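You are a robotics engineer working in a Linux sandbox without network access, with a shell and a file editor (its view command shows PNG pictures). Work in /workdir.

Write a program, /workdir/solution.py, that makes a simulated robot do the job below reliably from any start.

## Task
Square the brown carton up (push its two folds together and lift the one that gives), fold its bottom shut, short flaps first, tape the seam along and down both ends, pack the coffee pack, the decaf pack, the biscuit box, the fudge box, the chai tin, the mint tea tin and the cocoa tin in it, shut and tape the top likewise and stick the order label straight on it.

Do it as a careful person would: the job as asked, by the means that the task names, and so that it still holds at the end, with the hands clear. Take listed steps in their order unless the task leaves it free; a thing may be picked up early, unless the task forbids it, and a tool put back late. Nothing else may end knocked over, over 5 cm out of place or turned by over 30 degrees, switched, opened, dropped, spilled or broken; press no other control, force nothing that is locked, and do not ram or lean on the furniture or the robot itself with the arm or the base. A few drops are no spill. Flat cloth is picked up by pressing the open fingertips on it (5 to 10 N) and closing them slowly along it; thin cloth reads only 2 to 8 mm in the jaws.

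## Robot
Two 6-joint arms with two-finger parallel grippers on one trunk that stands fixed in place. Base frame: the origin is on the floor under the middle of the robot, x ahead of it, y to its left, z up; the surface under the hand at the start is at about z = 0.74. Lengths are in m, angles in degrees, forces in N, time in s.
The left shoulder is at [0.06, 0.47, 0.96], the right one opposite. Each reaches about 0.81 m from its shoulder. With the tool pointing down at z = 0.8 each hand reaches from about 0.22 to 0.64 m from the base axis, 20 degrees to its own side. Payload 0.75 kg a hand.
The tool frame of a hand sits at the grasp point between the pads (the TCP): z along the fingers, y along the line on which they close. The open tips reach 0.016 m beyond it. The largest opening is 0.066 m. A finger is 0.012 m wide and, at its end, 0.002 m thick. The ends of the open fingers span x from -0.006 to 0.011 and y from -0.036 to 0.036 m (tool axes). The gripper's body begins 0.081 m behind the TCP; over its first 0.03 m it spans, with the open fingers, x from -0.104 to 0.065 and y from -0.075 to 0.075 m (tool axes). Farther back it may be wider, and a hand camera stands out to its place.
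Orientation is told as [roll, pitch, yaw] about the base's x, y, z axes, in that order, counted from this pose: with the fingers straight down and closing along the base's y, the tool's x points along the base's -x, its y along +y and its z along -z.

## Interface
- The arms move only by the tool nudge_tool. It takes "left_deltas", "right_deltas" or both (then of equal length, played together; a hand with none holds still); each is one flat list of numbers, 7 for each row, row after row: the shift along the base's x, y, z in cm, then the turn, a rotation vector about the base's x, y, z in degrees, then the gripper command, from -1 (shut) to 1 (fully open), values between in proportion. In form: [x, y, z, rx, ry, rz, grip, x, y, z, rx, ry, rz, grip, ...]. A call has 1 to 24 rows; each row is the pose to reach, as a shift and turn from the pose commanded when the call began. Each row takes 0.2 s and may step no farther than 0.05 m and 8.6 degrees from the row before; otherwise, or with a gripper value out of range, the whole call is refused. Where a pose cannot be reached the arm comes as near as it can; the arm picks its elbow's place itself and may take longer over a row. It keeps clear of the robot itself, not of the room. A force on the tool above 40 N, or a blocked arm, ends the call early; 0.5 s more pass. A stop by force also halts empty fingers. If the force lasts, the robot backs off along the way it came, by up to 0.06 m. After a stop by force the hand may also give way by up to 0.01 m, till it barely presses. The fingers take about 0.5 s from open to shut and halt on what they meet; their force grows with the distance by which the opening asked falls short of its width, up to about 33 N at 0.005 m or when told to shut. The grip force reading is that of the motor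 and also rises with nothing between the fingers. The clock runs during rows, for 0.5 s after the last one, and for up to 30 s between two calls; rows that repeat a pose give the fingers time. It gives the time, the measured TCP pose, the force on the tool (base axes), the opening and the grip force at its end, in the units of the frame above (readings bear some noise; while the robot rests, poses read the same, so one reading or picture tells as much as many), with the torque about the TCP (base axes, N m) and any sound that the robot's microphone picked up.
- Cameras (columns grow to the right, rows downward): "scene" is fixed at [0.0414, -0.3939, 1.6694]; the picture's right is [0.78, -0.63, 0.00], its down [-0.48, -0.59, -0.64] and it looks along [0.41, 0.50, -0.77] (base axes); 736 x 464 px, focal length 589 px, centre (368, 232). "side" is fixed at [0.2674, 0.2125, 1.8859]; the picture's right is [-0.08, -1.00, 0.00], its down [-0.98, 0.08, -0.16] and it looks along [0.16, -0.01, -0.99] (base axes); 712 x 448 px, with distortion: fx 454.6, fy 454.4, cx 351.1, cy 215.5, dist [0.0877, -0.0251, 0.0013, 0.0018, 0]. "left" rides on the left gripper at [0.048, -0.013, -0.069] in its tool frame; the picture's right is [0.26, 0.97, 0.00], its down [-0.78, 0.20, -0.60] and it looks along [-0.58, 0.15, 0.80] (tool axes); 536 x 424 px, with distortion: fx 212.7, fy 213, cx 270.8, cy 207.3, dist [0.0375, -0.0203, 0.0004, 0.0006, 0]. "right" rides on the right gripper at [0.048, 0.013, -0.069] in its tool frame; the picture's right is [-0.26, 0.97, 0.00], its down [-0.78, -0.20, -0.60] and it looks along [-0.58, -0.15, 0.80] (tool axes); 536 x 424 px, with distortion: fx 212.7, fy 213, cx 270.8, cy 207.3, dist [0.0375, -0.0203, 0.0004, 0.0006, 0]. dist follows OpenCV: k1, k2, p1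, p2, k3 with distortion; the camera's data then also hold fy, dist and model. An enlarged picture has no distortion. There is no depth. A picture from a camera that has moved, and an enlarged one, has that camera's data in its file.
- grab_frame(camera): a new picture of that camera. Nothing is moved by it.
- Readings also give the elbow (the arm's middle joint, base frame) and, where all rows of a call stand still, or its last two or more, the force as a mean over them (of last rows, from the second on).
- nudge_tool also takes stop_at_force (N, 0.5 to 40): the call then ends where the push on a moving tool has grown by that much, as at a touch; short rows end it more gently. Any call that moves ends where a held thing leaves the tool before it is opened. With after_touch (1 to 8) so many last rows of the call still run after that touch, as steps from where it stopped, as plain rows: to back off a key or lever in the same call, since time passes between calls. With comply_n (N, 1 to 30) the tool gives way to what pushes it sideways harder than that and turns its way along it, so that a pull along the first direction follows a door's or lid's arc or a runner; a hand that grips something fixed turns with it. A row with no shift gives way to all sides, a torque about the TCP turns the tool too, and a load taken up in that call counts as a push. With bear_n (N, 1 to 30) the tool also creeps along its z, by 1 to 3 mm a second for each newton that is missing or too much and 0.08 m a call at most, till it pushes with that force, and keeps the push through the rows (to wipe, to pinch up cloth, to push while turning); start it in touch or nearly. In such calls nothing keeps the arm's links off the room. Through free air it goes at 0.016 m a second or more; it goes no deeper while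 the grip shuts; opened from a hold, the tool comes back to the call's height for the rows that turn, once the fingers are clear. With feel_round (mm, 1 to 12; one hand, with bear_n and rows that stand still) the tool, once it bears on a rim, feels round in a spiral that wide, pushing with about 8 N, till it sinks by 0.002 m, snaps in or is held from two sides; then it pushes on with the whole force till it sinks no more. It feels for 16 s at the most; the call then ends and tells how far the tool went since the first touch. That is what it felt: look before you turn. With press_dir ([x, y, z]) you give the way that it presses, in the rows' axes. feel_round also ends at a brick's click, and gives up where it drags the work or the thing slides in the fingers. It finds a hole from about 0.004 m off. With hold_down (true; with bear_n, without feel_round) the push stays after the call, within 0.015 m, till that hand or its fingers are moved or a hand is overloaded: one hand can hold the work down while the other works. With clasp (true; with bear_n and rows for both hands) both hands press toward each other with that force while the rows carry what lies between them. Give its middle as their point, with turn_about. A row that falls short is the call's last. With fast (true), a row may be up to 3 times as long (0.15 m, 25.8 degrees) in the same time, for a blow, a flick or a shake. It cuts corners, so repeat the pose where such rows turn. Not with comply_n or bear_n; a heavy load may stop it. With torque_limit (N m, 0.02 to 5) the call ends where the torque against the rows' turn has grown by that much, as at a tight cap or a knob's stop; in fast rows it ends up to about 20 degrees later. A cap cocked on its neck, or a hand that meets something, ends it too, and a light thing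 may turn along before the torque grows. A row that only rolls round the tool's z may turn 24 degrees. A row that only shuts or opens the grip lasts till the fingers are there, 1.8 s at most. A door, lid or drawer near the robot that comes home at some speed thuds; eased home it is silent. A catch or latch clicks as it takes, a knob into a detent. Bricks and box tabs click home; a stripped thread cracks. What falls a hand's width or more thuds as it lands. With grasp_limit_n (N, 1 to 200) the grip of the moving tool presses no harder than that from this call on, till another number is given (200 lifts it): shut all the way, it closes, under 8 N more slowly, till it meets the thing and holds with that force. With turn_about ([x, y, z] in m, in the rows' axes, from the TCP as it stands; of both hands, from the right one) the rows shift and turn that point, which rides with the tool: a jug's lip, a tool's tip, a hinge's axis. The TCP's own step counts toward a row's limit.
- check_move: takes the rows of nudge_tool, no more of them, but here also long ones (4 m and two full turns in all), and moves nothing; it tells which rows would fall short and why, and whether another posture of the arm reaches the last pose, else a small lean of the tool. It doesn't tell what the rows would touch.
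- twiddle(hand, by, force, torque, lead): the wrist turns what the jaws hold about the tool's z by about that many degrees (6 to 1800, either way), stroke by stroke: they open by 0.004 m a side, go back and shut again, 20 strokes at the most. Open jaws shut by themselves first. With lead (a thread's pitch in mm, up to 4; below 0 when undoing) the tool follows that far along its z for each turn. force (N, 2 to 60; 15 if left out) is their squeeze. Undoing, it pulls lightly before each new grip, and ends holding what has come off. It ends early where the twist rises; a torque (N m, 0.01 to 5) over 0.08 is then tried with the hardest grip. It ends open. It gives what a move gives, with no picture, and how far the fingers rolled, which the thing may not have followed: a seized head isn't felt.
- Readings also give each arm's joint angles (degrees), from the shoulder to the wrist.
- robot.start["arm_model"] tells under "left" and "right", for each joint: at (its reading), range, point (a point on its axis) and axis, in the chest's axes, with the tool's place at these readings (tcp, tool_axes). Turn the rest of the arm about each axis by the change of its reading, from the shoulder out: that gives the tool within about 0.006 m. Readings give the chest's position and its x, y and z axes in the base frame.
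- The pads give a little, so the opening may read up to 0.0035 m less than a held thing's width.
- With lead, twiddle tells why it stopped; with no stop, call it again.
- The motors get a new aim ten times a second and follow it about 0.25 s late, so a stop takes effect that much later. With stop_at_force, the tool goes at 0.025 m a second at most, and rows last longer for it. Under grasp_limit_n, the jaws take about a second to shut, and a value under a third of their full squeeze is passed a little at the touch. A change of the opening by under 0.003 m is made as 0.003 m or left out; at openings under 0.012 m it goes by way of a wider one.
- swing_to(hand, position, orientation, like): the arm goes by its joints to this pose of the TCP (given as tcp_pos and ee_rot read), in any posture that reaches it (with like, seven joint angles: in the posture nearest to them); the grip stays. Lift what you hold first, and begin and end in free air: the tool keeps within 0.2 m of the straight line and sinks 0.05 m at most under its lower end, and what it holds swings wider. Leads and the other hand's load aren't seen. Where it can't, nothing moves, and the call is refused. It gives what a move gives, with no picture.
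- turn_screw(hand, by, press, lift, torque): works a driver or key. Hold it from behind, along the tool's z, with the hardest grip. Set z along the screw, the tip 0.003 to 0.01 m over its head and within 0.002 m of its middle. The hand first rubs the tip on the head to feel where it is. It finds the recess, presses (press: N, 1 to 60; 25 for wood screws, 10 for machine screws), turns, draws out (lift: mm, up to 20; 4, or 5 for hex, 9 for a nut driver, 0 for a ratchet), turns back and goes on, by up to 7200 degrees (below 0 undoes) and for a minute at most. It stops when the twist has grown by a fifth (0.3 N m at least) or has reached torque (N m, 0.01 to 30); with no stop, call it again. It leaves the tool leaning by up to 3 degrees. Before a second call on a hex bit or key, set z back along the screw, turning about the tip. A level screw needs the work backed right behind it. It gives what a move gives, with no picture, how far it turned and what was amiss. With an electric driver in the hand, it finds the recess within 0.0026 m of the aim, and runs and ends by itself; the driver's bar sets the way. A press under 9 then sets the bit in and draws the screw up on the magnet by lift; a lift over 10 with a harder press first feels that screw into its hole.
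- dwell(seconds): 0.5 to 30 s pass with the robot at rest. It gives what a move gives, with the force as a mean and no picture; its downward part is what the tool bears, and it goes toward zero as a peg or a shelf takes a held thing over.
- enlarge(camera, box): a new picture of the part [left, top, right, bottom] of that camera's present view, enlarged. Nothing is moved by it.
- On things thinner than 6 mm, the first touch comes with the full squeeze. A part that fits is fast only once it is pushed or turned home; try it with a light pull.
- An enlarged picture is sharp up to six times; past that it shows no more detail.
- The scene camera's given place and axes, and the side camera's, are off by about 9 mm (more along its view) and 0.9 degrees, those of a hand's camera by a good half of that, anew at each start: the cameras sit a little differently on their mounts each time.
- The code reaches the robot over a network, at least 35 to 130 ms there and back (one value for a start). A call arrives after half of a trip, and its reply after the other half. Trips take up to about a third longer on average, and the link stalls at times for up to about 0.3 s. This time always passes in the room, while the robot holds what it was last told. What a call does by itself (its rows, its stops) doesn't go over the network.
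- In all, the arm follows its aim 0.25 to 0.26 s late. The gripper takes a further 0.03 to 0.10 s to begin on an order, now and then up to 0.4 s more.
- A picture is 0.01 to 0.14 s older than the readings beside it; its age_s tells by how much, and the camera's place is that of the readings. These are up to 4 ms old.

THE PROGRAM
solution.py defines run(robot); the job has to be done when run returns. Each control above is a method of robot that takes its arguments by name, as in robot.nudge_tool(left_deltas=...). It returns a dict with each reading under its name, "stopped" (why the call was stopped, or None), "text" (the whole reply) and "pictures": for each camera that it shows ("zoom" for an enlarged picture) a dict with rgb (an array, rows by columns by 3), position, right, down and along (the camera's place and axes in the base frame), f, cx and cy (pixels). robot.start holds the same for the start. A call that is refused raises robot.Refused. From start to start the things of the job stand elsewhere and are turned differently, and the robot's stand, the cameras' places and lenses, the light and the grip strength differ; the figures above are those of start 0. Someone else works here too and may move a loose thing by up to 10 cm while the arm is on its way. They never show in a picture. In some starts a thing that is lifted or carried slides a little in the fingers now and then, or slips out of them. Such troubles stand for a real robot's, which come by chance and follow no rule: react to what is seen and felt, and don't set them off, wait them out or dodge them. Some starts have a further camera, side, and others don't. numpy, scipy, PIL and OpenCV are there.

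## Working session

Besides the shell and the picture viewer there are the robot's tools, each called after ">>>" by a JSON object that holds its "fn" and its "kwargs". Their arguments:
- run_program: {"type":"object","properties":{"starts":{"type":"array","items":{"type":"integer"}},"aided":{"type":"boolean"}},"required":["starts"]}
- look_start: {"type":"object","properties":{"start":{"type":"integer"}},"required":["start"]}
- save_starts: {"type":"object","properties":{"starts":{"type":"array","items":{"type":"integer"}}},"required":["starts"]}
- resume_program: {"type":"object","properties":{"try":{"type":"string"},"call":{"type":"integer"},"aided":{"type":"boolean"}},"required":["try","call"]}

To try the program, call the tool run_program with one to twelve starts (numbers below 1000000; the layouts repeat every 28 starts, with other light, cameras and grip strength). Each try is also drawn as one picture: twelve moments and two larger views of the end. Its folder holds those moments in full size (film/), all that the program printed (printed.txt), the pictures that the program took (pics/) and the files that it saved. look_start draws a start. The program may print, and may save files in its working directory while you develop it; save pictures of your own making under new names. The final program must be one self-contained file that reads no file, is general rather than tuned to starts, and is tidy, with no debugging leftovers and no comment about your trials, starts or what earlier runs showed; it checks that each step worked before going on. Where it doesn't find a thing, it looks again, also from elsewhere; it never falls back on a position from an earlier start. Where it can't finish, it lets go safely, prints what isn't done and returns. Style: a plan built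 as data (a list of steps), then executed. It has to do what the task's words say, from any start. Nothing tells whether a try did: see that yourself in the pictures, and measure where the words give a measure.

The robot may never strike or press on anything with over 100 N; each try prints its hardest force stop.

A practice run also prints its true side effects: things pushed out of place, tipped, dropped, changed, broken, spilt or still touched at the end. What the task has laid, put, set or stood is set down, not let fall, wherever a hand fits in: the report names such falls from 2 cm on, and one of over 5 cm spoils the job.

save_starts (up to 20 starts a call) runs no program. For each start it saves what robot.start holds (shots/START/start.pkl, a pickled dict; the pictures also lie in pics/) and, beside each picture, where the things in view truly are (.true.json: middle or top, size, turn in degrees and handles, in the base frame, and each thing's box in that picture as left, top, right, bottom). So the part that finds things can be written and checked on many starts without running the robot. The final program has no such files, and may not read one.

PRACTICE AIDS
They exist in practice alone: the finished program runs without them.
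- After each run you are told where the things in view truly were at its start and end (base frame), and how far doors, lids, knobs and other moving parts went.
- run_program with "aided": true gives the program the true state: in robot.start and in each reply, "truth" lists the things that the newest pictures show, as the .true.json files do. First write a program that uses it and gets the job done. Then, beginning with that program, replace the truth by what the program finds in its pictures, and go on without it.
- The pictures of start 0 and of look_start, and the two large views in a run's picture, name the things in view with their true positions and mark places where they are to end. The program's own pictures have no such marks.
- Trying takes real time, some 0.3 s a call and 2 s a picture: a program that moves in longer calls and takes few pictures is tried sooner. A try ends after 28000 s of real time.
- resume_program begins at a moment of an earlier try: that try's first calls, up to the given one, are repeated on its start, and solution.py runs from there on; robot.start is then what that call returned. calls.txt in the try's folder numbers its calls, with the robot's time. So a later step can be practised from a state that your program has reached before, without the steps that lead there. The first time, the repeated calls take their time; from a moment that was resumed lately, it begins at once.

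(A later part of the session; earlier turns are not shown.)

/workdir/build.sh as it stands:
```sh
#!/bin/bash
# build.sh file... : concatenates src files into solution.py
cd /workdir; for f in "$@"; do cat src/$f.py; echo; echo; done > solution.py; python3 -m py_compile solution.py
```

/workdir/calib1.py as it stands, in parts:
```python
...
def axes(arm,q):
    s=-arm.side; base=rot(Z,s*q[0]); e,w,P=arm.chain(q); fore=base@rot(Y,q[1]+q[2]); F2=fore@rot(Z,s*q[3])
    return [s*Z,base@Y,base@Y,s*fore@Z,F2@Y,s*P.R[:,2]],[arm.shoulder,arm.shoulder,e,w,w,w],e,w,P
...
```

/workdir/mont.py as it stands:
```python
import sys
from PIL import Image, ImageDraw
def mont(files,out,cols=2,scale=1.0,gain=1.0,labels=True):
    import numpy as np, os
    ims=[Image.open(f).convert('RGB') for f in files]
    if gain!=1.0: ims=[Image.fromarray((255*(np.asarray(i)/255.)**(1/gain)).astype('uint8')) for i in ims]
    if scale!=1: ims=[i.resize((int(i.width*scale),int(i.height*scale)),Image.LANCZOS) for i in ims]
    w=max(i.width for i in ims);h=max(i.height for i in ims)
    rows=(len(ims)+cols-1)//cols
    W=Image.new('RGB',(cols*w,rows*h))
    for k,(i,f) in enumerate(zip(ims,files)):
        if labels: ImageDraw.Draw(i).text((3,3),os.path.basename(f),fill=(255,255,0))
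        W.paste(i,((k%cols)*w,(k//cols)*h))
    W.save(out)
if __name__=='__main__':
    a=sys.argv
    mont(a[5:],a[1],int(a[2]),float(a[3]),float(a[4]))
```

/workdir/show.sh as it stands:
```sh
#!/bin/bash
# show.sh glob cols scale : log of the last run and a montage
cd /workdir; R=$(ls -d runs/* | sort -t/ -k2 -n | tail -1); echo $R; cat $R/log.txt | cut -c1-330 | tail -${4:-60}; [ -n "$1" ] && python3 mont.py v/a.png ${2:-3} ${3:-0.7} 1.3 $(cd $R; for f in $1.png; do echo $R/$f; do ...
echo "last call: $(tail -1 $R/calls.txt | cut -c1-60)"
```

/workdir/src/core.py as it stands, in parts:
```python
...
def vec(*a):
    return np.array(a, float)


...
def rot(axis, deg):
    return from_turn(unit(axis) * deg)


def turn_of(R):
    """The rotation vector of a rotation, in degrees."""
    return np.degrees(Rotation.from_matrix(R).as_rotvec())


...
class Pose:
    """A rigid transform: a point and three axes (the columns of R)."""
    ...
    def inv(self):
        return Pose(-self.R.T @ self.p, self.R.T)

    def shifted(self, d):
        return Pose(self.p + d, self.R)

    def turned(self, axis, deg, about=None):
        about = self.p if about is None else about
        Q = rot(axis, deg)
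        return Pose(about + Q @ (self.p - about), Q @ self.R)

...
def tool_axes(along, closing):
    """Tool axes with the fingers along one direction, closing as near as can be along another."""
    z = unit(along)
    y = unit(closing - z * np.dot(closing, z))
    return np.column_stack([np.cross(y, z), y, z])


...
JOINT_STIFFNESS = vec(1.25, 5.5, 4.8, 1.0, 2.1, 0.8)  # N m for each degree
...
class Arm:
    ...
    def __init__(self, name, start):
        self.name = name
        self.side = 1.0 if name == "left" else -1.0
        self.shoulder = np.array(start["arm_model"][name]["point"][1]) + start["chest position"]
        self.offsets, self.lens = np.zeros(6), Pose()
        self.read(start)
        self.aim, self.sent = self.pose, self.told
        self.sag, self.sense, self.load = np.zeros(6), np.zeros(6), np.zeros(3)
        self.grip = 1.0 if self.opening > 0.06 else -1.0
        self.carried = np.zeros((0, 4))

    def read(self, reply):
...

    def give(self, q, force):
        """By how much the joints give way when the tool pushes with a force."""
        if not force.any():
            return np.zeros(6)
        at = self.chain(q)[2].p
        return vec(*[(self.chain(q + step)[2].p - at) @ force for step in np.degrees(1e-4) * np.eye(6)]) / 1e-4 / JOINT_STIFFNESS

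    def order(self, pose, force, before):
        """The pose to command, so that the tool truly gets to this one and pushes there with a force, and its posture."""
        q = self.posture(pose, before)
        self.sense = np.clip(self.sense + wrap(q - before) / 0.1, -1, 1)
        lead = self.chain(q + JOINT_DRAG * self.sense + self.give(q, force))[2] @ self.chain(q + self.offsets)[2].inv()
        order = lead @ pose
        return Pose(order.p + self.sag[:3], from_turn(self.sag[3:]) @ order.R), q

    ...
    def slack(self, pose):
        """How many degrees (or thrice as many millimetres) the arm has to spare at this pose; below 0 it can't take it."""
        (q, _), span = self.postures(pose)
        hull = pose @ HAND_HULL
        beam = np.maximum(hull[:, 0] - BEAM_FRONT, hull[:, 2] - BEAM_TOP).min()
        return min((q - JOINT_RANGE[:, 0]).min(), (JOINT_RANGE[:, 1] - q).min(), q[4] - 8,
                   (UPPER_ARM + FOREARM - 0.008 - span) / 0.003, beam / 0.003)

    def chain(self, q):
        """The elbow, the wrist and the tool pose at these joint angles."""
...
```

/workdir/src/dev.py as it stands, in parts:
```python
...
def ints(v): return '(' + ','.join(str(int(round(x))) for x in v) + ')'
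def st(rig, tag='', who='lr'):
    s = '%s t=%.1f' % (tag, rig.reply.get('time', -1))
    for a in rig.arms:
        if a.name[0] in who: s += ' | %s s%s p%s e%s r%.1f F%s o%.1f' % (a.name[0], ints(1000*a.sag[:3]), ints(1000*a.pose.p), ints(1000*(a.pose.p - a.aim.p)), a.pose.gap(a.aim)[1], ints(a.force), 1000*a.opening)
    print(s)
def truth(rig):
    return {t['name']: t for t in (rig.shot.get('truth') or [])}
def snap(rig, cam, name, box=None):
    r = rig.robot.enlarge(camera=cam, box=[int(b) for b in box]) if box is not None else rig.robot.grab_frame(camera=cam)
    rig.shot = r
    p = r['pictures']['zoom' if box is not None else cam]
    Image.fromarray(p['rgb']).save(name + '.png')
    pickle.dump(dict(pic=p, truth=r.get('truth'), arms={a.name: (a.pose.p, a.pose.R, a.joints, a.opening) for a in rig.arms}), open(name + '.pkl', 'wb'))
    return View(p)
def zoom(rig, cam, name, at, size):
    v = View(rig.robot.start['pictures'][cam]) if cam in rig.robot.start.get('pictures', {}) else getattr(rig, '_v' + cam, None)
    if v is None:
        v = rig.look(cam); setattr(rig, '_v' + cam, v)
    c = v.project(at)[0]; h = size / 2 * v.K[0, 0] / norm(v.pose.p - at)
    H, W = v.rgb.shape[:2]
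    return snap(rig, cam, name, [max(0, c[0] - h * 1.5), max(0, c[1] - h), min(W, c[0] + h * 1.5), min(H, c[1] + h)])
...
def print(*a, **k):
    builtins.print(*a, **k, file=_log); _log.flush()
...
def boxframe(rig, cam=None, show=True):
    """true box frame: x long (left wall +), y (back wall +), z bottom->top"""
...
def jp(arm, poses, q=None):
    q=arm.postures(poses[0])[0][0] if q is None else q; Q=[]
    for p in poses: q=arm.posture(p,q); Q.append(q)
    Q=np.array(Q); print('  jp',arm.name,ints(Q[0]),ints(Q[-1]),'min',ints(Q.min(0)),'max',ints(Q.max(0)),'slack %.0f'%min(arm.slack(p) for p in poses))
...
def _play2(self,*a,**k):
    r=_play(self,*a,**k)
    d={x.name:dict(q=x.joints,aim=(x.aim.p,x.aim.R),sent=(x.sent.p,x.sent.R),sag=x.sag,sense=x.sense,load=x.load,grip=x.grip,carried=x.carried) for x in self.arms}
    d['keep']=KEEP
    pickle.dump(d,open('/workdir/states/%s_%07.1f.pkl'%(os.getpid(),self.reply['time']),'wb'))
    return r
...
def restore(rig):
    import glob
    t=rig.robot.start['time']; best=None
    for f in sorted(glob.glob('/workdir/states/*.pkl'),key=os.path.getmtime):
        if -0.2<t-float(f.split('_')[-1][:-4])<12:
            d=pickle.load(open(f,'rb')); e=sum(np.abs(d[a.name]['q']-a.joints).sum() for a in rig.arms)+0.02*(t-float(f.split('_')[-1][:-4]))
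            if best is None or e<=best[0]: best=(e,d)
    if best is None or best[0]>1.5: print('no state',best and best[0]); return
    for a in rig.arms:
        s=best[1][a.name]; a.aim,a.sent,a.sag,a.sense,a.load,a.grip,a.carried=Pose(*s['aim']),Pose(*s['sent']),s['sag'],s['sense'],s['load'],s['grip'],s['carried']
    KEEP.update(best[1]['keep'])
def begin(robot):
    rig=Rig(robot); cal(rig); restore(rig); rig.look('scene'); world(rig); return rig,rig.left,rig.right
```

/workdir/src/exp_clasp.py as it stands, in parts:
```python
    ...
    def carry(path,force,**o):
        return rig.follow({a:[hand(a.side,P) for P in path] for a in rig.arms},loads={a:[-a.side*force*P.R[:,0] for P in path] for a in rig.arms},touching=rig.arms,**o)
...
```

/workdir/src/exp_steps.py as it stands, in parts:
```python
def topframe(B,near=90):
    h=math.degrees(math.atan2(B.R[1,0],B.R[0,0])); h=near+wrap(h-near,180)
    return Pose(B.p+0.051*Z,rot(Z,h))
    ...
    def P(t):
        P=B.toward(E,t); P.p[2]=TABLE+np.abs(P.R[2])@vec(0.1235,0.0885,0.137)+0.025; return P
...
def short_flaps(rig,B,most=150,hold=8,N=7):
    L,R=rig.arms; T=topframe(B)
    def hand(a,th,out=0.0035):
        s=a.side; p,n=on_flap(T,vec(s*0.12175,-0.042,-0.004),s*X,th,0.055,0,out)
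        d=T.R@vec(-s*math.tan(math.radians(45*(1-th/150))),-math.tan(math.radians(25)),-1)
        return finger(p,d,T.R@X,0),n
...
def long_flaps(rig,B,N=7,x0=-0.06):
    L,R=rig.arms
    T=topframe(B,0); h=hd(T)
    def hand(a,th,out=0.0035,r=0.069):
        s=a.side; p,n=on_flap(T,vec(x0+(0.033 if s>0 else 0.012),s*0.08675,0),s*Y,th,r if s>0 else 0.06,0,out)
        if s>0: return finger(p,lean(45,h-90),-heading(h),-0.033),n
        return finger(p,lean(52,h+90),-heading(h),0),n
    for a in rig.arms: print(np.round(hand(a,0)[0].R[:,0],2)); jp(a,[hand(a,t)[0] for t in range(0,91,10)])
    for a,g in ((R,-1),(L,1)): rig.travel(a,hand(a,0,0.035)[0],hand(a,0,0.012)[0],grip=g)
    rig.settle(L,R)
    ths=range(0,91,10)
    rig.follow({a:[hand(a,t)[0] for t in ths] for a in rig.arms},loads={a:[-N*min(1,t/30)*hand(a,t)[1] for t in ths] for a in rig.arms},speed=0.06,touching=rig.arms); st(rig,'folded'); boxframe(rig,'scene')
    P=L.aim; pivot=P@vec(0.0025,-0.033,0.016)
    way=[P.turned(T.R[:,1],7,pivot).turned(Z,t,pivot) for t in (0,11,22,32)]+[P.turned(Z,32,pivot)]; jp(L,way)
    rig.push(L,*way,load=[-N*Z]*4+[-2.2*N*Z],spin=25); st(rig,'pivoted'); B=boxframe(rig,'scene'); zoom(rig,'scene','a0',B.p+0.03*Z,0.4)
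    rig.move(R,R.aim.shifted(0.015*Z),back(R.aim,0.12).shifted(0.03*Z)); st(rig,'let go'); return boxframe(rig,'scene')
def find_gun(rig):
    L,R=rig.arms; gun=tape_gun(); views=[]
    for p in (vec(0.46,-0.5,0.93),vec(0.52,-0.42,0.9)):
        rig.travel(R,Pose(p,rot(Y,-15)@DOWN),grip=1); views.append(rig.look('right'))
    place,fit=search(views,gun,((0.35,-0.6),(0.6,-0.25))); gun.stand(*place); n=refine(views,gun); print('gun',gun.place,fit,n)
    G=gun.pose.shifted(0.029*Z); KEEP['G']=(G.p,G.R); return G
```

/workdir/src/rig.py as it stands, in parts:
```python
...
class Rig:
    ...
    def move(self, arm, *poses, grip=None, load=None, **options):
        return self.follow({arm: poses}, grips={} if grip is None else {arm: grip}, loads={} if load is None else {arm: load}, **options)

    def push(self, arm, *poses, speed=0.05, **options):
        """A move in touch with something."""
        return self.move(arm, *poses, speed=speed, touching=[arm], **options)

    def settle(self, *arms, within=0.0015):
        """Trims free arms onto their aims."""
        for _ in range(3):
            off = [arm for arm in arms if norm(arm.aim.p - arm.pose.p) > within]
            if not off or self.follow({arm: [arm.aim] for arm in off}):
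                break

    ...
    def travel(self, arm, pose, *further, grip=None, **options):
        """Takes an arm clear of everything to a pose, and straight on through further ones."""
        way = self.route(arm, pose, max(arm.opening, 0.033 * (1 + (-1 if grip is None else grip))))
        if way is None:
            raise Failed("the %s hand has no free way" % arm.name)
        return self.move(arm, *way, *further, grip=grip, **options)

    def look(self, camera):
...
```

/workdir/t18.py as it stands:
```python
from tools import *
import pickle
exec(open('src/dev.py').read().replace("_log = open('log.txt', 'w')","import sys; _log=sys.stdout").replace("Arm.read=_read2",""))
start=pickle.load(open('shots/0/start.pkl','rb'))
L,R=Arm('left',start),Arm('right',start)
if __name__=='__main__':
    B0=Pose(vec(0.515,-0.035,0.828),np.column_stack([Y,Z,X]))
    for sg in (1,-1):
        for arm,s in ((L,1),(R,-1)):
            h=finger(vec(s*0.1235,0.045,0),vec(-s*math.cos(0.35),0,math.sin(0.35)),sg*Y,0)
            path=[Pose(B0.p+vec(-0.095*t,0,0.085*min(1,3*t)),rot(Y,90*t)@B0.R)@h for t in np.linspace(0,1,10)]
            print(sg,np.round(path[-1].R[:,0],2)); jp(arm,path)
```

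View /workdir/v/a.png

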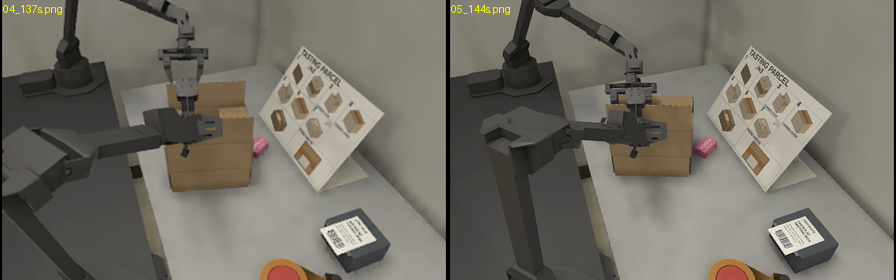

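```bash
cd /workdir; python3 - <<'EOF'
s=open('/workdir/src/exp_steps.py').read()
s=s.replace("def hand(a,th,out=0.0035,r=0.069):","def hand(a,th,out=0.0035):").replace("s*Y,th,r if s>0 else 0.06,0,out)","s*Y,th,np.interp(th,[0,45],[0.076,0.064]),0,out)")
s=s.replace("for t in (0,11,22,32)]+[P.turned(Z,32,pivot)]","for t in (0,13,26,38)]+[P.turned(Z,38,pivot)]").replace("min(1,t/30)*hand(a,t)[1] for t in ths] for a in rig.arms},speed=0.06,touching=rig.arms); st(rig,'folded')","min(1,0.2+t/20)*hand(a,t)[1] for t in ths] for a in rig.arms},speed=0.06,touching=rig.arms); st(rig,'folded')")
s=s.replace("vec(x0+(0.033 if s>0 else 0.012)","vec(x0+(0.033 if s>0 else 0.01)")
open('/workdir/src/exp_steps.py','w').write(s)
EOF
cat >> src/exp_steps.py <<'EOF'
ROLLER=vec(0.1415,-0.0505,0)
def gun_grip(lam=45,u=-0.055,out=0):
    d=vec(math.sin(math.radians(lam)),0,-math.cos(math.radians(lam)))
    return Pose(vec(u,-0.017,0)-out*d,tool_axes(d,Y*SG))
def gun_at(T,x,z,pitch):
    """gun pose with the roller's centre at (x,0,z) in the top frame"""
    Rm=rot(Y,pitch)@rot(X,90)
    return T@Pose(vec(x,0,z)-Rm@ROLLER,Rm)
EOF
cat > t22.py <<'EOF'
from t18 import *
exec(open('src/exp_steps.py').read())
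G=Pose(vec(0.414,-0.526,0.769),rot(Z,10))
for SG,lam in ((1,28),(-1,45),(-1,30)):
  g=gun_grip(lam); print('SG',SG,lam,'tool x',np.round((G@g).R[:,0],2)); jp(R,[G@g])
  for h,c,z in ((-15,(0.42,-0.06),0.9315),(-30,(0.42,-0.06),0.9315),(-15,(0.42,-0.06),0.85),(-30,(0.42,-0.06),0.85)):
    T=Pose(vec(*c,z),rot(Z,h))
    way=[(0.1355,-0.05,68),(0.1355,0,68),(0.1235,0.012,55),(0.05,0.012,45),(-0.05,0.012,40),(-0.1235,0.012,35),(-0.1355,0,30),(-0.1355,-0.05,30),(-0.1355,-0.06,55)]
    print('   h',h,z,[int(R.slack(gun_at(T,*w)@g)) for w in way],end=''); jp(R,[gun_at(T,*w)@g for w in way])
EOF
python3 t22.py
cat > src/exp.py <<'EOF'
START=4
def experiment(robot):
    rig,L,R=begin(robot)
    B=boxframe(rig,'scene'); rig.box=(B,(0.25,0.18,0.275)); B=long_flaps(rig,B,7); rig.box=(B.shifted(-0.043*Z),(0.25,0.18,0.19))
    G=find_gun(rig)
    boxframe(rig,'scene')
EOF
./build.sh core see calib rig dev exp_steps exp
```

```text
SG 1 28 tool x [-0.87 -0.15 -0.47]
  jp right (-25,16,146,110,17,-143) (-25,16,146,110,17,-143) min (-25,16,146,110,17,-143) max (-25,16,146,110,17,-143) slack 9
   h -15 0.9315 [24, 29, 14, -5, 14, 31, 38, 34, 13]  jp right (31,16,87,63,33,82) (81,-3,119,-96,21,-113) min (31,-5,80,-109,2,-130) max (97,16,120,63,49,163) slack -6
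   h -30 0.9315 [7, 14, 4, 15, 33, 37, 39, 34, 30]  jp right (35,9,97,50,16,100) (85,11,101,-81,39,-121) min (35,2,90,-92,12,-142) max (96,26,104,50,58,154) slack 4
   h -15 0.85 [21, 22, 9, 0, 20, 34, 24, 7, 19]  jp right (31,21,95,85,29,56) (81,7,126,-129,28,-76) min (31,3,91,-175,14,-106) max (97,21,126,93,55,72) slack -0
   h -30 0.85 [4, 4, -4, 17, 34, 34, 24, 7, 22]  jp right (35,15,105,108,13,41) (85,19,107,81,-39,82) min (35,8,95,39,-59,41) max (96,35,113,108,13,104) slack -4
SG -1 45 tool x [0.7  0.12 0.71]
  jp right (-33,24,152,134,42,4) (-33,24,152,134,42,4) min (-33,24,152,134,42,4) max (-33,24,152,134,42,4) slack 8
   h -15 0.9315 [28, 20, 25, 21, 35, 49, 53, 38, 31]  jp right (36,18,76,22,41,-59) (85,1,106,-55,39,29) min (36,0,66,-83,29,-59) max (101,18,107,22,62,48) slack 20
   h -30 0.9315 [26, 27, 30, 38, 36, 25, 23, 28, 37]  jp right (40,12,84,0,35,-30) (86,17,85,-55,56,35) min (40,8,71,-73,35,-30) max (98,33,90,0,76,37) slack 24
   h -15 0.85 [19, 27, 10, 12, 31, 38, 27, 11, 24]  jp right (36,21,87,31,28,-70) (85,8,115,-74,33,52) min (36,5,81,-91,19,-70) max (101,24,115,31,60,63) slack 11
   h -30 0.85 [12, 20, 18, 31, 44, 34, 27, 11, 34]  jp right (40,16,95,0,20,-29) (86,22,93,-64,49,50) min (40,10,78,-77,20,-30) max (98,40,101,0,72,50) slack 11
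SG -1 30 tool x [0.85 0.15 0.5 ]
  jp right (-26,17,147,117,19,30) (-26,17,147,117,19,30) min (-26,17,147,117,19,30) max (-26,17,147,117,19,30) slack 11
   h -15 0.9315 [24, 30, 14, -2, 16, 33, 39, 35, 14]  jp right (32,16,86,57,33,-93) (82,-2,118,-88,23,59) min (32,-5,78,-105,5,-93) max (98,16,119,57,50,65) slack -3
   h -30 0.9315 [8, 16, 7, 18, 35, 42, 41, 35, 32]  jp right (36,9,96,39,17,-69) (85,12,99,-77,40,56) min (36,3,88,-89,15,-69) max (97,26,103,39,60,56) slack 7
   h -15 0.85 [19, 22, 7, 4, 21, 34, 24, 7, 19]  jp right (32,21,95,79,28,-119) (82,7,125,58,-27,-83) min (32,3,90,17,-55,-131) max (98,21,125,85,30,-64) slack 4
   h -30 0.85 [2, 4, -3, 18, 35, 34, 24, 7, 28]  jp right (36,15,104,96,11,-127) (85,19,106,86,-39,-103) min (36,8,94,55,-60,-127) max (97,35,112,96,13,-85) slack -4
```

>>> {"fn": "resume_program", "kwargs": {"try": "066_start4", "call": 77, "aided": true}}

```text
start 4: the program ran to its end; ended at 154 s after 17 calls; force stops 0; side effects: tp carton back bottom is still touched; tp carton front bottom is still touched; picture: runs/072_start4/film.png
truly, at the start (base frame, m): brown carton middle [0.4, -0.085, 0.742], turned -90.0 degrees; coffee pack middle [0.304, 0.172, 0.757], turned -114.0 degrees; brown carton inside top [0.355, -0.085, 0.828], turned -90.0 degrees; decaf pack middle [0.42, 0.333, 0.757], turned 74.0 degrees; biscuit box middle [0.461, 0.151, 0.755], turned 24.0 degrees; fudge box middle [0.603, -0.041, 0.754], turned -148.0 degrees; chai tin middle [0.575, 0.096, 0.758], turned 164.0 degrees; mint tea tin middle [0.5, 0.245, 0.758], turned 106.0 degrees; cocoa tin middle [0.618, 0.211, 0.758], turned 14.0 degrees; order label middle [0.645, -0.47, 0.815], turned -90.0 degrees; brown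 carton left bottom flap middle [0.31, -0.05, 0.749], turned to 0.0 degrees (shut 90.0, open 0.0); brown carton front bottom flap middle [0.306, -0.085, 0.742], turned to 0.0 degrees (shut 90.0, open 0.0); brown carton left wall middle [0.4, -0.05, 0.749], turned to 2.0 degrees (shut 90.0, open 0.0); brown carton back bottom flap middle [0.306, -0.255, 0.752], turned to 0.0 degrees (shut 90.0, open 0.0); brown carton back wall middle [0.4, -0.255, 0.752], turned to 178.0 degrees (shut 90.0, open 0.0); brown carton left top flap middle [0.49, -0.05, 0.749], turned to 0.0 degrees (shut 90.0, open 0.0)
truly, at the end (base frame, m): brown carton middle [0.395, -0.149, 0.876], turned -16.0 degrees; coffee pack middle [0.304, 0.172, 0.757], turned -114.0 degrees; brown carton inside top [0.418, -0.065, 0.921], turned -16.0 degrees; decaf pack middle [0.42, 0.333, 0.757], turned 74.0 degrees; biscuit box middle [0.461, 0.151, 0.755], turned 24.0 degrees; fudge box middle [0.603, -0.041, 0.754], turned -148.0 degrees; chai tin middle [0.575, 0.096, 0.758], turned 164.0 degrees; mint tea tin middle [0.5, 0.245, 0.758], turned 106.0 degrees; cocoa tin middle [0.618, 0.211, 0.758], turned 14.0 degrees; order label middle [0.645, -0.47, 0.815], turned -90.0 degrees; brown carton left bottom flap middle [0.343, -0.045, 0.92], turned to 93.7 degrees (shut 90.0, open 0.0); brown carton back bottom flap middle [0.432, -0.024, 0.927], turned to 90.4 degrees (shut 90.0, open 0.0); brown carton front bottom flap middle [0.406, -0.107, 0.927], turned to 90.4 degrees (shut 90.0, open 0.0); brown carton left wall middle [0.302, -0.033, 0.876], turned to 89.1 degrees (shut 90.0, open 0.0); brown carton back wall middle [0.444, 0.018, 0.876], turned to 90.9 degrees (shut 90.0, open 0.0); brown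 carton right bottom flap middle [0.495, -0.086, 0.921], turned to 92.5 degrees (shut 90.0, open 0.0)
truly, parts that move: brown carton left bottom flap turns from 90 (shut) to 0 (open) degrees: 0 at the start, 0 to 93.7 on the way, 93.7 at the end; brown carton front bottom flap turns from 90 (shut) to 0 (open) degrees: 0 at the start, 0 to 90.5 on the way, 90.4 at the end; brown carton left wall turns from 90 (shut) to 0 (open) degrees: 2 at the start, 2 to 89.1 on the way, 89.1 at the end; brown carton back bottom flap turns from 90 (shut) to 0 (open) degrees: 0 at the start, -0.6 to 90.4 on the way, 90.4 at the end; brown carton back wall turns from 90 (shut) to 0 (open) degrees: 178 at the start, 90.9 to 178 on the way, 90.9 at the end; brown carton left top flap turns from 90 (shut) to 0 (open) degrees: 0 at the start, 0 to 0 on the way, 0 at the end; brown carton right bottom flap turns from 90 (shut) to 0 (open) degrees: 92.5 at the start, 92.5 to 92.5 on the way, 92.5 at the end; brown carton right wall turns from 90 (shut) to 0 (open) degrees: 88.9 at the start, 88.9 to 88.9 on the way, 88.9 at the end
```

```bash
cd /workdir; ./show.sh
```

```text
runs/072_start4
no state None
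    B(418,-68,876) hd164.6 up(0,0,-100) phi88.9 res0.3 backB=-1 frontB=0 leftB=93 rightB=92
[-0.19 -0.68  0.71]
  jp left (39,23,79,43,65,103) (46,33,77,46,54,102) min (39,23,76,43,54,102) max (46,33,79,46,65,106) slack 28
[-0.16 -0.59 -0.79]
  jp right (33,-7,122,62,37,-83) (41,9,118,80,27,-101) min (33,-7,117,62,27,-101) max (41,9,122,80,37,-83) slack 18
folded t=141.2 | l s(2,-3,5) p(370,-17,940) e(0,1,0) r0.3 F(2,-1,11) o65.7 | r s(1,0,2) p(363,-86,946) e(2,2,4) r0.3 F(2,1,11) o0.0
    B(418,-67,876) hd164.4 up(0,0,-100) phi89.1 res0.3 backB=90 frontB=90 leftB=93 rightB=92
  jp left (45,36,71,45,62,109) (58,25,90,18,21,159) min (45,25,71,18,21,109) max (58,36,90,45,62,159) slack 14
pivoted t=144.8 | l s(2,-3,5) p(361,-38,940) e(-2,2,0) r1.3 F(5,-6,11) o65.7 | r s(1,0,2) p(363,-86,946) e(2,2,4) r0.6 F(0,1,13) o0.0
    B(419,-66,876) hd164.3 up(0,0,-100) phi89.1 res0.6 backB=90 frontB=90 leftB=94 rightB=92
let go t=147.4 | l s(2,-3,5) p(361,-38,940) e(-2,2,0) r1.0 F(4,-5,12) o65.7 | r s(-1,-1,0) p(340,-177,1049) e(3,2,3) r0.4 F(5,4,0) o0.0
    B(419,-66,876) hd164.3 up(0,0,-100) phi89.1 res0.6 backB=90 frontB=90 leftB=94 rightB=92
gun [  0.4428  -0.4736 -92.1522] 0.40941545367240906 58
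    B(419,-66,876) hd164.5 up(0,0,-100) phi89.1 res0.5 backB=90 frontB=90 leftB=94 rightB=92
last call: 94 154.2 s grab_frame
```

```bash
cd /workdir; python3 - <<'EOF'
s=open('/workdir/src/core.py').read()
old=s[s.index("    def give(self, q, force):"):s.index("    def order(self")]
new='''    def give(self, q, force):
        """By how much the joints give way when the tool pushes with a force and bears what it carries."""
        if not (force.any() or self.weight):
            return np.zeros(6)
        work = lambda tool: (tool @ self.contact) @ force + (tool @ self.centre)[2] * self.weight
        at = work(self.chain(q)[2])
        return vec(*[work(self.chain(q + step)[2]) - at for step in np.degrees(1e-4) * np.eye(6)]) / 1e-4 / JOINT_STIFFNESS

'''
s=s.replace(old,new).replace("        self.carried = np.zeros((0, 4))\n","        self.carry()\n\n    def carry(self, balls=np.zeros((0, 4)), weight=0.0, centre=np.zeros(3), contact=np.zeros(3)):\n        \"\"\"Notes what the hand holds: its shape, its weight and centre, and the point that it pushes with, in tool axes.\"\"\"\n        self.carried, self.weight, self.centre, self.contact = balls, weight, centre, contact\n")
open('/workdir/src/core.py','w').write(s)
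s=open('/workdir/src/dev.py').read()
s=s.replace("carried=x.carried)","carried=(x.carried,x.weight,x.centre,x.contact))").replace("a.grip,a.carried=","a.grip,c=").replace("s['grip'],s['carried']\n","s['grip'],s['carried']\n        if isinstance(c,tuple): a.carry(*c)\n")
open('/workdir/src/dev.py','w').write(s)
EOF
cat >> src/exp_steps.py <<'EOF'
SG=-1
GUN_BALLS=np.array([[u,-0.017,0,0.02] for u in (-0.14,-0.11,-0.08)]+[[0.036,0.0085,0,0.06],[0.095,-0.025,0,0.035],[0.138,-0.044,0,0.032]])
def take_gun(rig,G,W=3.5):
    L,R=rig.arms; g=gun_grip()
    rig.travel(R,G@gun_grip(out=0.07),grip=0.6); rig.settle(R); rig.move(R,G@g,speed=0.08); st(rig,'at gun','r')
    rig.push(R,R.aim,grip=-1,hold=4); st(rig,'gripped','r'); gun(rig,'right')
    R.carry(np.column_stack([g.inv()@GUN_BALLS[:,:3],GUN_BALLS[:,3]]),W,g.inv()@vec(0.025,-0.005,0),g.inv()@ROLLER)
    rig.push(R,R.aim.shifted(0.08*Z),speed=0.1); st(rig,'lifted','r'); gun(rig,'right')
def gun(rig,cam=None):
    if cam: rig.look(cam)
    t=truth(rig).get('red tape gun'); P=rig.right.pose@gun_grip().inv()
    if t: print('      gun',ints(1000*np.array(t['centre'])),t['yaw'],t.get('tilt'),'model',ints(1000*P.p),ints(Rotation.from_matrix(P.R).as_euler('xyz',degrees=True)))
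EOF
cat > src/exp.py <<'EOF'
START=4
def experiment(robot):
    rig,L,R=begin(robot)
    B=boxframe(rig,'scene'); rig.box=(B.shifted(-0.043*Z),(0.25,0.18,0.19)); T=topframe(B,0).shifted(0.0035*Z); KEEP['T']=(T.p,T.R)
    rig.known.pop('red tape gun',None)
    G=Pose(vec(0.414,-0.526,0.769),rot(Z,10)); take_gun(rig,G); snap(rig,'right','a0'); print(truth(rig).get('red tape gun'))
    g=gun_grip(); at=lambda x,z,p: gun_at(T,x,z,p)@g
    rig.travel(R,at(0.16,0.05,68),speed=0.15,spin=30); st(rig,'over','r'); rig.move(R,at(0.16,-0.045,68),speed=0.08); rig.settle(R); st(rig,'behind','r'); gun(rig,'scene')
    snap(rig,'right','a1'); zoom(rig,'scene','a2',T@vec(0.1,0,0.03),0.4); snap(rig,'left','a3')
EOF
./build.sh core see calib rig dev exp_steps exp
```

```text
(no output)
```

>>> {"fn": "resume_program", "kwargs": {"try": "072_start4", "call": 94, "aided": true}}

```text
start 4: the program ran to its end; ended at 163 s after 5 calls; force stops 0; side effects: tp carton back bottom is still touched; tp carton front bottom is still touched; picture: runs/073_start4/film.png
truly, at the start (base frame, m): brown carton middle [0.4, -0.085, 0.742], turned -90.0 degrees; coffee pack middle [0.304, 0.172, 0.757], turned -114.0 degrees; brown carton inside top [0.355, -0.085, 0.828], turned -90.0 degrees; decaf pack middle [0.42, 0.333, 0.757], turned 74.0 degrees; biscuit box middle [0.461, 0.151, 0.755], turned 24.0 degrees; fudge box middle [0.603, -0.041, 0.754], turned -148.0 degrees; chai tin middle [0.575, 0.096, 0.758], turned 164.0 degrees; mint tea tin middle [0.5, 0.245, 0.758], turned 106.0 degrees; cocoa tin middle [0.618, 0.211, 0.758], turned 14.0 degrees; order label middle [0.645, -0.47, 0.815], turned -90.0 degrees; brown carton left bottom flap middle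 [0.31, -0.05, 0.749], turned to 0.0 degrees (shut 90.0, open 0.0); brown carton front bottom flap middle [0.306, -0.085, 0.742], turned to 0.0 degrees (shut 90.0, open 0.0); brown carton left wall middle [0.4, -0.05, 0.749], turned to 2.0 degrees (shut 90.0, open 0.0); brown carton back bottom flap middle [0.306, -0.255, 0.752], turned to 0.0 degrees (shut 90.0, open 0.0); brown carton back wall middle [0.4, -0.255, 0.752], turned to 178.0 degrees (shut 90.0, open 0.0); brown carton left top flap middle [0.49, -0.05, 0.749], turned to 0.0 degrees (shut 90.0, open 0.0)
truly, at the end (base frame, m): brown carton middle [0.395, -0.149, 0.876], turned -16.0 degrees; coffee pack middle [0.304, 0.172, 0.757], turned -114.0 degrees; brown carton inside top [0.418, -0.065, 0.921], turned -16.0 degrees; decaf pack middle [0.42, 0.333, 0.757], turned 74.0 degrees; biscuit box middle [0.461, 0.151, 0.755], turned 24.0 degrees; fudge box middle [0.603, -0.041, 0.754], turned -148.0 degrees; chai tin middle [0.575, 0.096, 0.758], turned 164.0 degrees; mint tea tin middle [0.5, 0.245, 0.758], turned 106.0 degrees; cocoa tin middle [0.618, 0.211, 0.758], turned 14.0 degrees; order label middle [0.645, -0.47, 0.815], turned -90.0 degrees; brown carton left bottom flap middle [0.343, -0.045, 0.92], turned to 93.7 degrees (shut 90.0, open 0.0); brown carton back bottom flap middle [0.432, -0.024, 0.927], turned to 90.4 degrees (shut 90.0, open 0.0); brown carton front bottom flap middle [0.406, -0.107, 0.927], turned to 90.4 degrees (shut 90.0, open 0.0); brown carton left wall middle [0.302, -0.033, 0.876], turned to 89.1 degrees (shut 90.0, open 0.0); brown carton back wall middle [0.444, 0.018, 0.876], turned to 90.9 degrees (shut 90.0, open 0.0); red tape gun middle [0.414, -0.526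, 0.769], turned 10.0 degrees
truly, parts that move: brown carton left bottom flap turns from 90 (shut) to 0 (open) degrees: 0 at the start, 0 to 93.7 on the way, 93.7 at the end; brown carton front bottom flap turns from 90 (shut) to 0 (open) degrees: 0 at the start, 0 to 90.5 on the way, 90.4 at the end; brown carton left wall turns from 90 (shut) to 0 (open) degrees: 2 at the start, 2 to 89.1 on the way, 89.1 at the end; brown carton back bottom flap turns from 90 (shut) to 0 (open) degrees: 0 at the start, -0.6 to 90.4 on the way, 90.4 at the end; brown carton back wall turns from 90 (shut) to 0 (open) degrees: 178 at the start, 90.9 to 178 on the way, 90.9 at the end; brown carton left top flap turns from 90 (shut) to 0 (open) degrees: 0 at the start, 0 to 0 on the way, 0 at the end; brown carton right bottom flap turns from 90 (shut) to 0 (open) degrees: 92.5 at the start, 92.5 to 92.5 on the way, 92.5 at the end; brown carton right wall turns from 90 (shut) to 0 (open) degrees: 88.9 at the start, 88.9 to 88.9 on the way, 88.9 at the end
```

```bash
cd /workdir; ./show.sh 'a?' 2 0.8
```

```text
runs/073_start4
    B(419,-66,876) hd164.5 up(0,0,-100) phi89.1 res0.5 backB=90 frontB=90 leftB=94 rightB=92
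  >> t=162.8 right hand out of reach, approached as far as the arm can: row 16 (row 16: the arm would meet the robot's body; short by 0.004 m and 2.0 degrees)
STOP t=162.8 | l s(2,-3,5) p(361,-37,940) e(0,0,0) r0.0 F(3,-3,11) o65.5 | r s(1,0,0) p(335,-548,829) e(0,0,0) r0.0 F(6,-2,-2) o53.0
    box ([0.395, -0.149, 0.876], -16.0, 90) backB=90.4 backW=90.9 frontB=90.4 leftB=93.7 leftW=89.1
last call: 99 162.9 s grab_frame
```

View /workdir/v/a.png

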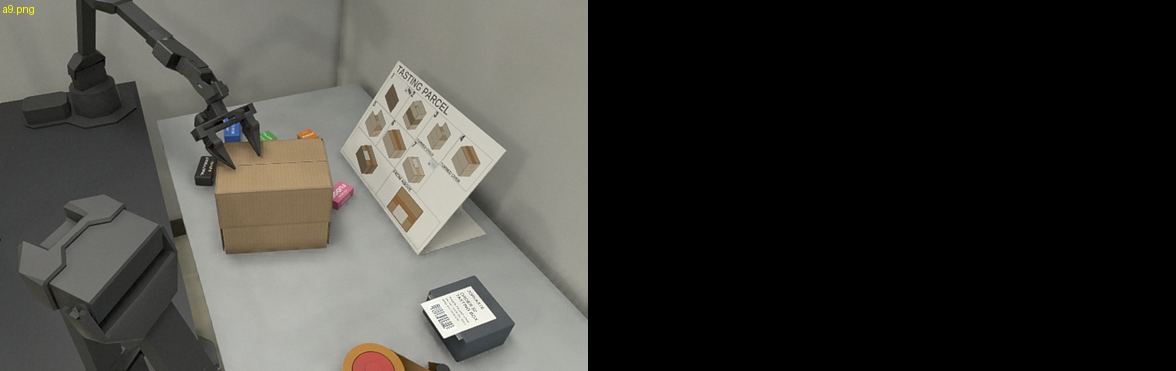

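```bash
cd /workdir; cp src/exp.py src/exp_gun1.py; cat > src/exp.py <<'EOF'
START=4
def experiment(robot):
    rig,L,R=begin(robot)
    G=Pose(vec(0.414,-0.526,0.769),rot(Z,10))
    rig.travel(R,(G@gun_grip(35)).shifted(0.08*Z),grip=0.6)
    for lam in (35,40,45,50):
        for u in (-0.045,-0.055,-0.07):
            rows=[]
            for z in (0.08,0.04,0):
                P=(G@gun_grip(lam,u)).shifted(z*Z); P=R.order(P,np.zeros(3),R.joints)[0]
                rows+=[*(100*(P.p-R.sent.p)),*turn_of(P.R@R.sent.R.T),0.6]
            print(lam,u,int(R.slack(G@gun_grip(lam,u))),robot.check_move(right_deltas=[float(x) for x in rows])['text'][:230].replace('\n',' '))
EOF
./build.sh core see calib rig dev exp_steps exp
```

```text
(no output)
```

>>> {"fn": "resume_program", "kwargs": {"try": "072_start4", "call": 94, "aided": true}}

```text
start 4: the program ran to its end; ended at 162 s after 15 calls; force stops 0; side effects: tp carton back bottom is still touched; tp carton front bottom is still touched; picture: runs/074_start4/film.png
truly, at the start (base frame, m): brown carton middle [0.4, -0.085, 0.742], turned -90.0 degrees; coffee pack middle [0.304, 0.172, 0.757], turned -114.0 degrees; brown carton inside top [0.355, -0.085, 0.828], turned -90.0 degrees; decaf pack middle [0.42, 0.333, 0.757], turned 74.0 degrees; biscuit box middle [0.461, 0.151, 0.755], turned 24.0 degrees; fudge box middle [0.603, -0.041, 0.754], turned -148.0 degrees; chai tin middle [0.575, 0.096, 0.758], turned 164.0 degrees; mint tea tin middle [0.5, 0.245, 0.758], turned 106.0 degrees; cocoa tin middle [0.618, 0.211, 0.758], turned 14.0 degrees; order label middle [0.645, -0.47, 0.815], turned -90.0 degrees; brown carton left bottom flap middle [0.31, -0.05, 0.749], turned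 to 0.0 degrees (shut 90.0, open 0.0); brown carton front bottom flap middle [0.306, -0.085, 0.742], turned to 0.0 degrees (shut 90.0, open 0.0); brown carton left wall middle [0.4, -0.05, 0.749], turned to 2.0 degrees (shut 90.0, open 0.0); brown carton back bottom flap middle [0.306, -0.255, 0.752], turned to 0.0 degrees (shut 90.0, open 0.0); brown carton back wall middle [0.4, -0.255, 0.752], turned to 178.0 degrees (shut 90.0, open 0.0); brown carton left top flap middle [0.49, -0.05, 0.749], turned to 0.0 degrees (shut 90.0, open 0.0)
truly, at the end (base frame, m): brown carton middle [0.395, -0.149, 0.876], turned -16.0 degrees; coffee pack middle [0.304, 0.172, 0.757], turned -114.0 degrees; brown carton inside top [0.418, -0.065, 0.921], turned -16.0 degrees; decaf pack middle [0.42, 0.333, 0.757], turned 74.0 degrees; biscuit box middle [0.461, 0.151, 0.755], turned 24.0 degrees; fudge box middle [0.603, -0.041, 0.754], turned -148.0 degrees; chai tin middle [0.575, 0.096, 0.758], turned 164.0 degrees; mint tea tin middle [0.5, 0.245, 0.758], turned 106.0 degrees; cocoa tin middle [0.618, 0.211, 0.758], turned 14.0 degrees; order label middle [0.645, -0.47, 0.815], turned -90.0 degrees; brown carton left bottom flap middle [0.343, -0.045, 0.92], turned to 93.7 degrees (shut 90.0, open 0.0); brown carton back bottom flap middle [0.432, -0.024, 0.927], turned to 90.4 degrees (shut 90.0, open 0.0); brown carton front bottom flap middle [0.406, -0.107, 0.927], turned to 90.4 degrees (shut 90.0, open 0.0); brown carton left wall middle [0.302, -0.033, 0.876], turned to 89.1 degrees (shut 90.0, open 0.0); brown carton back wall middle [0.444, 0.018, 0.876], turned to 90.9 degrees (shut 90.0, open 0.0); red tape gun middle [0.414, -0.526, 0.769], turned 10.0 degrees
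truly, parts that move: brown carton left bottom flap turns from 90 (shut) to 0 (open) degrees: 0 at the start, 0 to 93.7 on the way, 93.7 at the end; brown carton front bottom flap turns from 90 (shut) to 0 (open) degrees: 0 at the start, 0 to 90.4 on the way, 90.4 at the end; brown carton left wall turns from 90 (shut) to 0 (open) degrees: 2 at the start, 2 to 89.1 on the way, 89.1 at the end; brown carton back bottom flap turns from 90 (shut) to 0 (open) degrees: 0 at the start, 0 to 90.4 on the way, 90.4 at the end; brown carton back wall turns from 90 (shut) to 0 (open) degrees: 178 at the start, 90.9 to 178 on the way, 90.9 at the end; brown carton left top flap turns from 90 (shut) to 0 (open) degrees: 0 at the start, 0 to 0 on the way, 0 at the end; brown carton right bottom flap turns from 90 (shut) to 0 (open) degrees: 92.5 at the start, 92.5 to 92.5 on the way, 92.5 at the end
```

```bash
cd /workdir; ./show.sh
```

```text
runs/074_start4
35 -0.045 14 every row is in reach
35 -0.055 10 every row is in reach
35 -0.07 5 every row is in reach
40 -0.045 12 every row is in reach
40 -0.055 9 every row is in reach
40 -0.07 4 every row is in reach
45 -0.045 11 every row is in reach
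45 -0.055 8 every row is in reach
45 -0.07 3 every row is in reach
50 -0.045 11 every row is in reach
50 -0.055 7 every row is in reach
50 -0.07 2 every row is in reach
last call: 109 162.4 s check_move
```

```bash
cd /workdir; cp src/exp_gun1.py src/exp.py; sed -i 's/def gun_grip(lam=45,u=-0.055,out=0)/def gun_grip(lam=45,u=-0.052,out=0)/; s/rig.travel(R,G@gun_grip(out=0.07),grip=0.6)/rig.travel(R,(G@g).shifted(0.05*Z),grip=0.6)/' src/exp_steps.py; sed -i "s/rig.known.pop('red tape gun',None)/rig.known['red tape gun']=(Pose(vec(0.414,-0.526,0.769),rot(Z,10)),(0.307,0.125,0.05))/; s/take_gun(rig,G);/take_gun(rig,G); rig.known.pop('red tape gun');/" src/exp.py; ./build.sh core see calib rig dev exp_steps exp
```

```text
(no output)
```

>>> {"fn": "resume_program", "kwargs": {"try": "072_start4", "call": 94, "aided": true}}

```text
start 4: the program ran to its end; ended at 190 s after 24 calls; force stops 0; side effects: tp carton back bottom is still touched; tp carton front bottom is still touched; tp gun is still touched; picture: runs/075_start4/film.png
truly, at the start (base frame, m): brown carton middle [0.4, -0.085, 0.742], turned -90.0 degrees; coffee pack middle [0.304, 0.172, 0.757], turned -114.0 degrees; brown carton inside top [0.355, -0.085, 0.828], turned -90.0 degrees; decaf pack middle [0.42, 0.333, 0.757], turned 74.0 degrees; biscuit box middle [0.461, 0.151, 0.755], turned 24.0 degrees; fudge box middle [0.603, -0.041, 0.754], turned -148.0 degrees; chai tin middle [0.575, 0.096, 0.758], turned 164.0 degrees; mint tea tin middle [0.5, 0.245, 0.758], turned 106.0 degrees; cocoa tin middle [0.618, 0.211, 0.758], turned 14.0 degrees; order label middle [0.645, -0.47, 0.815], turned -90.0 degrees; brown carton left bottom flap middle [0.31, -0.05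, 0.749], turned to 0.0 degrees (shut 90.0, open 0.0); brown carton front bottom flap middle [0.306, -0.085, 0.742], turned to 0.0 degrees (shut 90.0, open 0.0); brown carton left wall middle [0.4, -0.05, 0.749], turned to 2.0 degrees (shut 90.0, open 0.0); brown carton back bottom flap middle [0.306, -0.255, 0.752], turned to 0.0 degrees (shut 90.0, open 0.0); brown carton back wall middle [0.4, -0.255, 0.752], turned to 178.0 degrees (shut 90.0, open 0.0); brown carton left top flap middle [0.49, -0.05, 0.749], turned to 0.0 degrees (shut 90.0, open 0.0)
truly, at the end (base frame, m): brown carton middle [0.395, -0.148, 0.876], turned -16.0 degrees; coffee pack middle [0.304, 0.172, 0.757], turned -114.0 degrees; brown carton inside top [0.418, -0.065, 0.921], turned -16.0 degrees; decaf pack middle [0.42, 0.333, 0.757], turned 74.0 degrees; biscuit box middle [0.461, 0.151, 0.755], turned 24.0 degrees; fudge box middle [0.603, -0.041, 0.754], turned -148.0 degrees; chai tin middle [0.575, 0.096, 0.758], turned 164.0 degrees; mint tea tin middle [0.5, 0.245, 0.758], turned 106.0 degrees; cocoa tin middle [0.618, 0.211, 0.758], turned 14.0 degrees; order label middle [0.645, -0.47, 0.815], turned -90.0 degrees; brown carton left bottom flap middle [0.343, -0.045, 0.92], turned to 93.7 degrees (shut 90.0, open 0.0); brown carton back bottom flap middle [0.432, -0.023, 0.927], turned to 90.4 degrees (shut 90.0, open 0.0); red tape gun middle [0.569, -0.108, 1.036], turned -16.0 degrees; brown carton front bottom flap middle [0.406, -0.107, 0.927], turned to 90.4 degrees (shut 90.0, open 0.0); brown carton left wall middle [0.302, -0.032, 0.876], turned to 89.1 degrees (shut 90.0, open 0.0); brown carton back wall middle [0.444, 0.018, 0.876], turned to 90.9 degrees (shut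 90.0, open 0.0)
truly, parts that move: brown carton left bottom flap turns from 90 (shut) to 0 (open) degrees: 0 at the start, 0 to 93.7 on the way, 93.7 at the end; brown carton front bottom flap turns from 90 (shut) to 0 (open) degrees: 0 at the start, 0 to 90.4 on the way, 90.4 at the end; brown carton left wall turns from 90 (shut) to 0 (open) degrees: 2 at the start, 2 to 89.1 on the way, 89.1 at the end; brown carton back bottom flap turns from 90 (shut) to 0 (open) degrees: 0 at the start, 0 to 90.4 on the way, 90.4 at the end; brown carton back wall turns from 90 (shut) to 0 (open) degrees: 178 at the start, 90.9 to 178 on the way, 90.9 at the end; brown carton left top flap turns from 90 (shut) to 0 (open) degrees: 0 at the start, 0 to 0 on the way, 0 at the end; brown carton right bottom flap turns from 90 (shut) to 0 (open) degrees: 92.5 at the start, 92.5 to 92.5 on the way, 92.5 at the end
```

```bash
cd /workdir; ./show.sh 'a?' 2 0.8
```

```text
runs/075_start4
    B(419,-66,876) hd164.5 up(0,0,-100) phi89.1 res0.5 backB=90 frontB=90 leftB=94 rightB=92
at gun t=167.6 | r s(1,-2,-4) p(366,-552,769) e(1,0,0) r0.3 F(-2,0,5) o53.0
gripped t=169.3 | r s(1,-2,-4) p(366,-551,768) e(1,0,-1) r0.5 F(-2,1,0) o21.7
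      gun (414,-525,769) 10.0 0 model (415,-526,768) (0,0,10)
lifted t=170.9 | r s(1,-2,-4) p(365,-549,849) e(-1,3,0) r0.4 F(-1,-2,-9) o21.7
      gun (412,-522,851) 11.0 1 model (413,-523,849) (0,0,10)
{'name': 'red tape gun', 'centre': [0.412, -0.522, 0.851], 'size': [0.307, 0.125, 0.058], 'yaw': 11.0, 'tilt': 1, 'foot_top_z': [0.821, 0.881], 'handles': [[0.323, -0.556, 0.851]]}
over t=184.2 | r s(-3,-3,5) p(539,-96,1162) e(5,1,-11) r2.8 F(-11,-8,-12) o21.7
behind t=188.6 | r s(-4,-3,11) p(535,-97,1081) e(1,0,3) r0.4 F(10,7,-2) o21.7
      gun (569,-108,1036) -16.0 90 model (569,-107,1039) (90,68,-15)
last call: 118 189.5 s grab_frame
```

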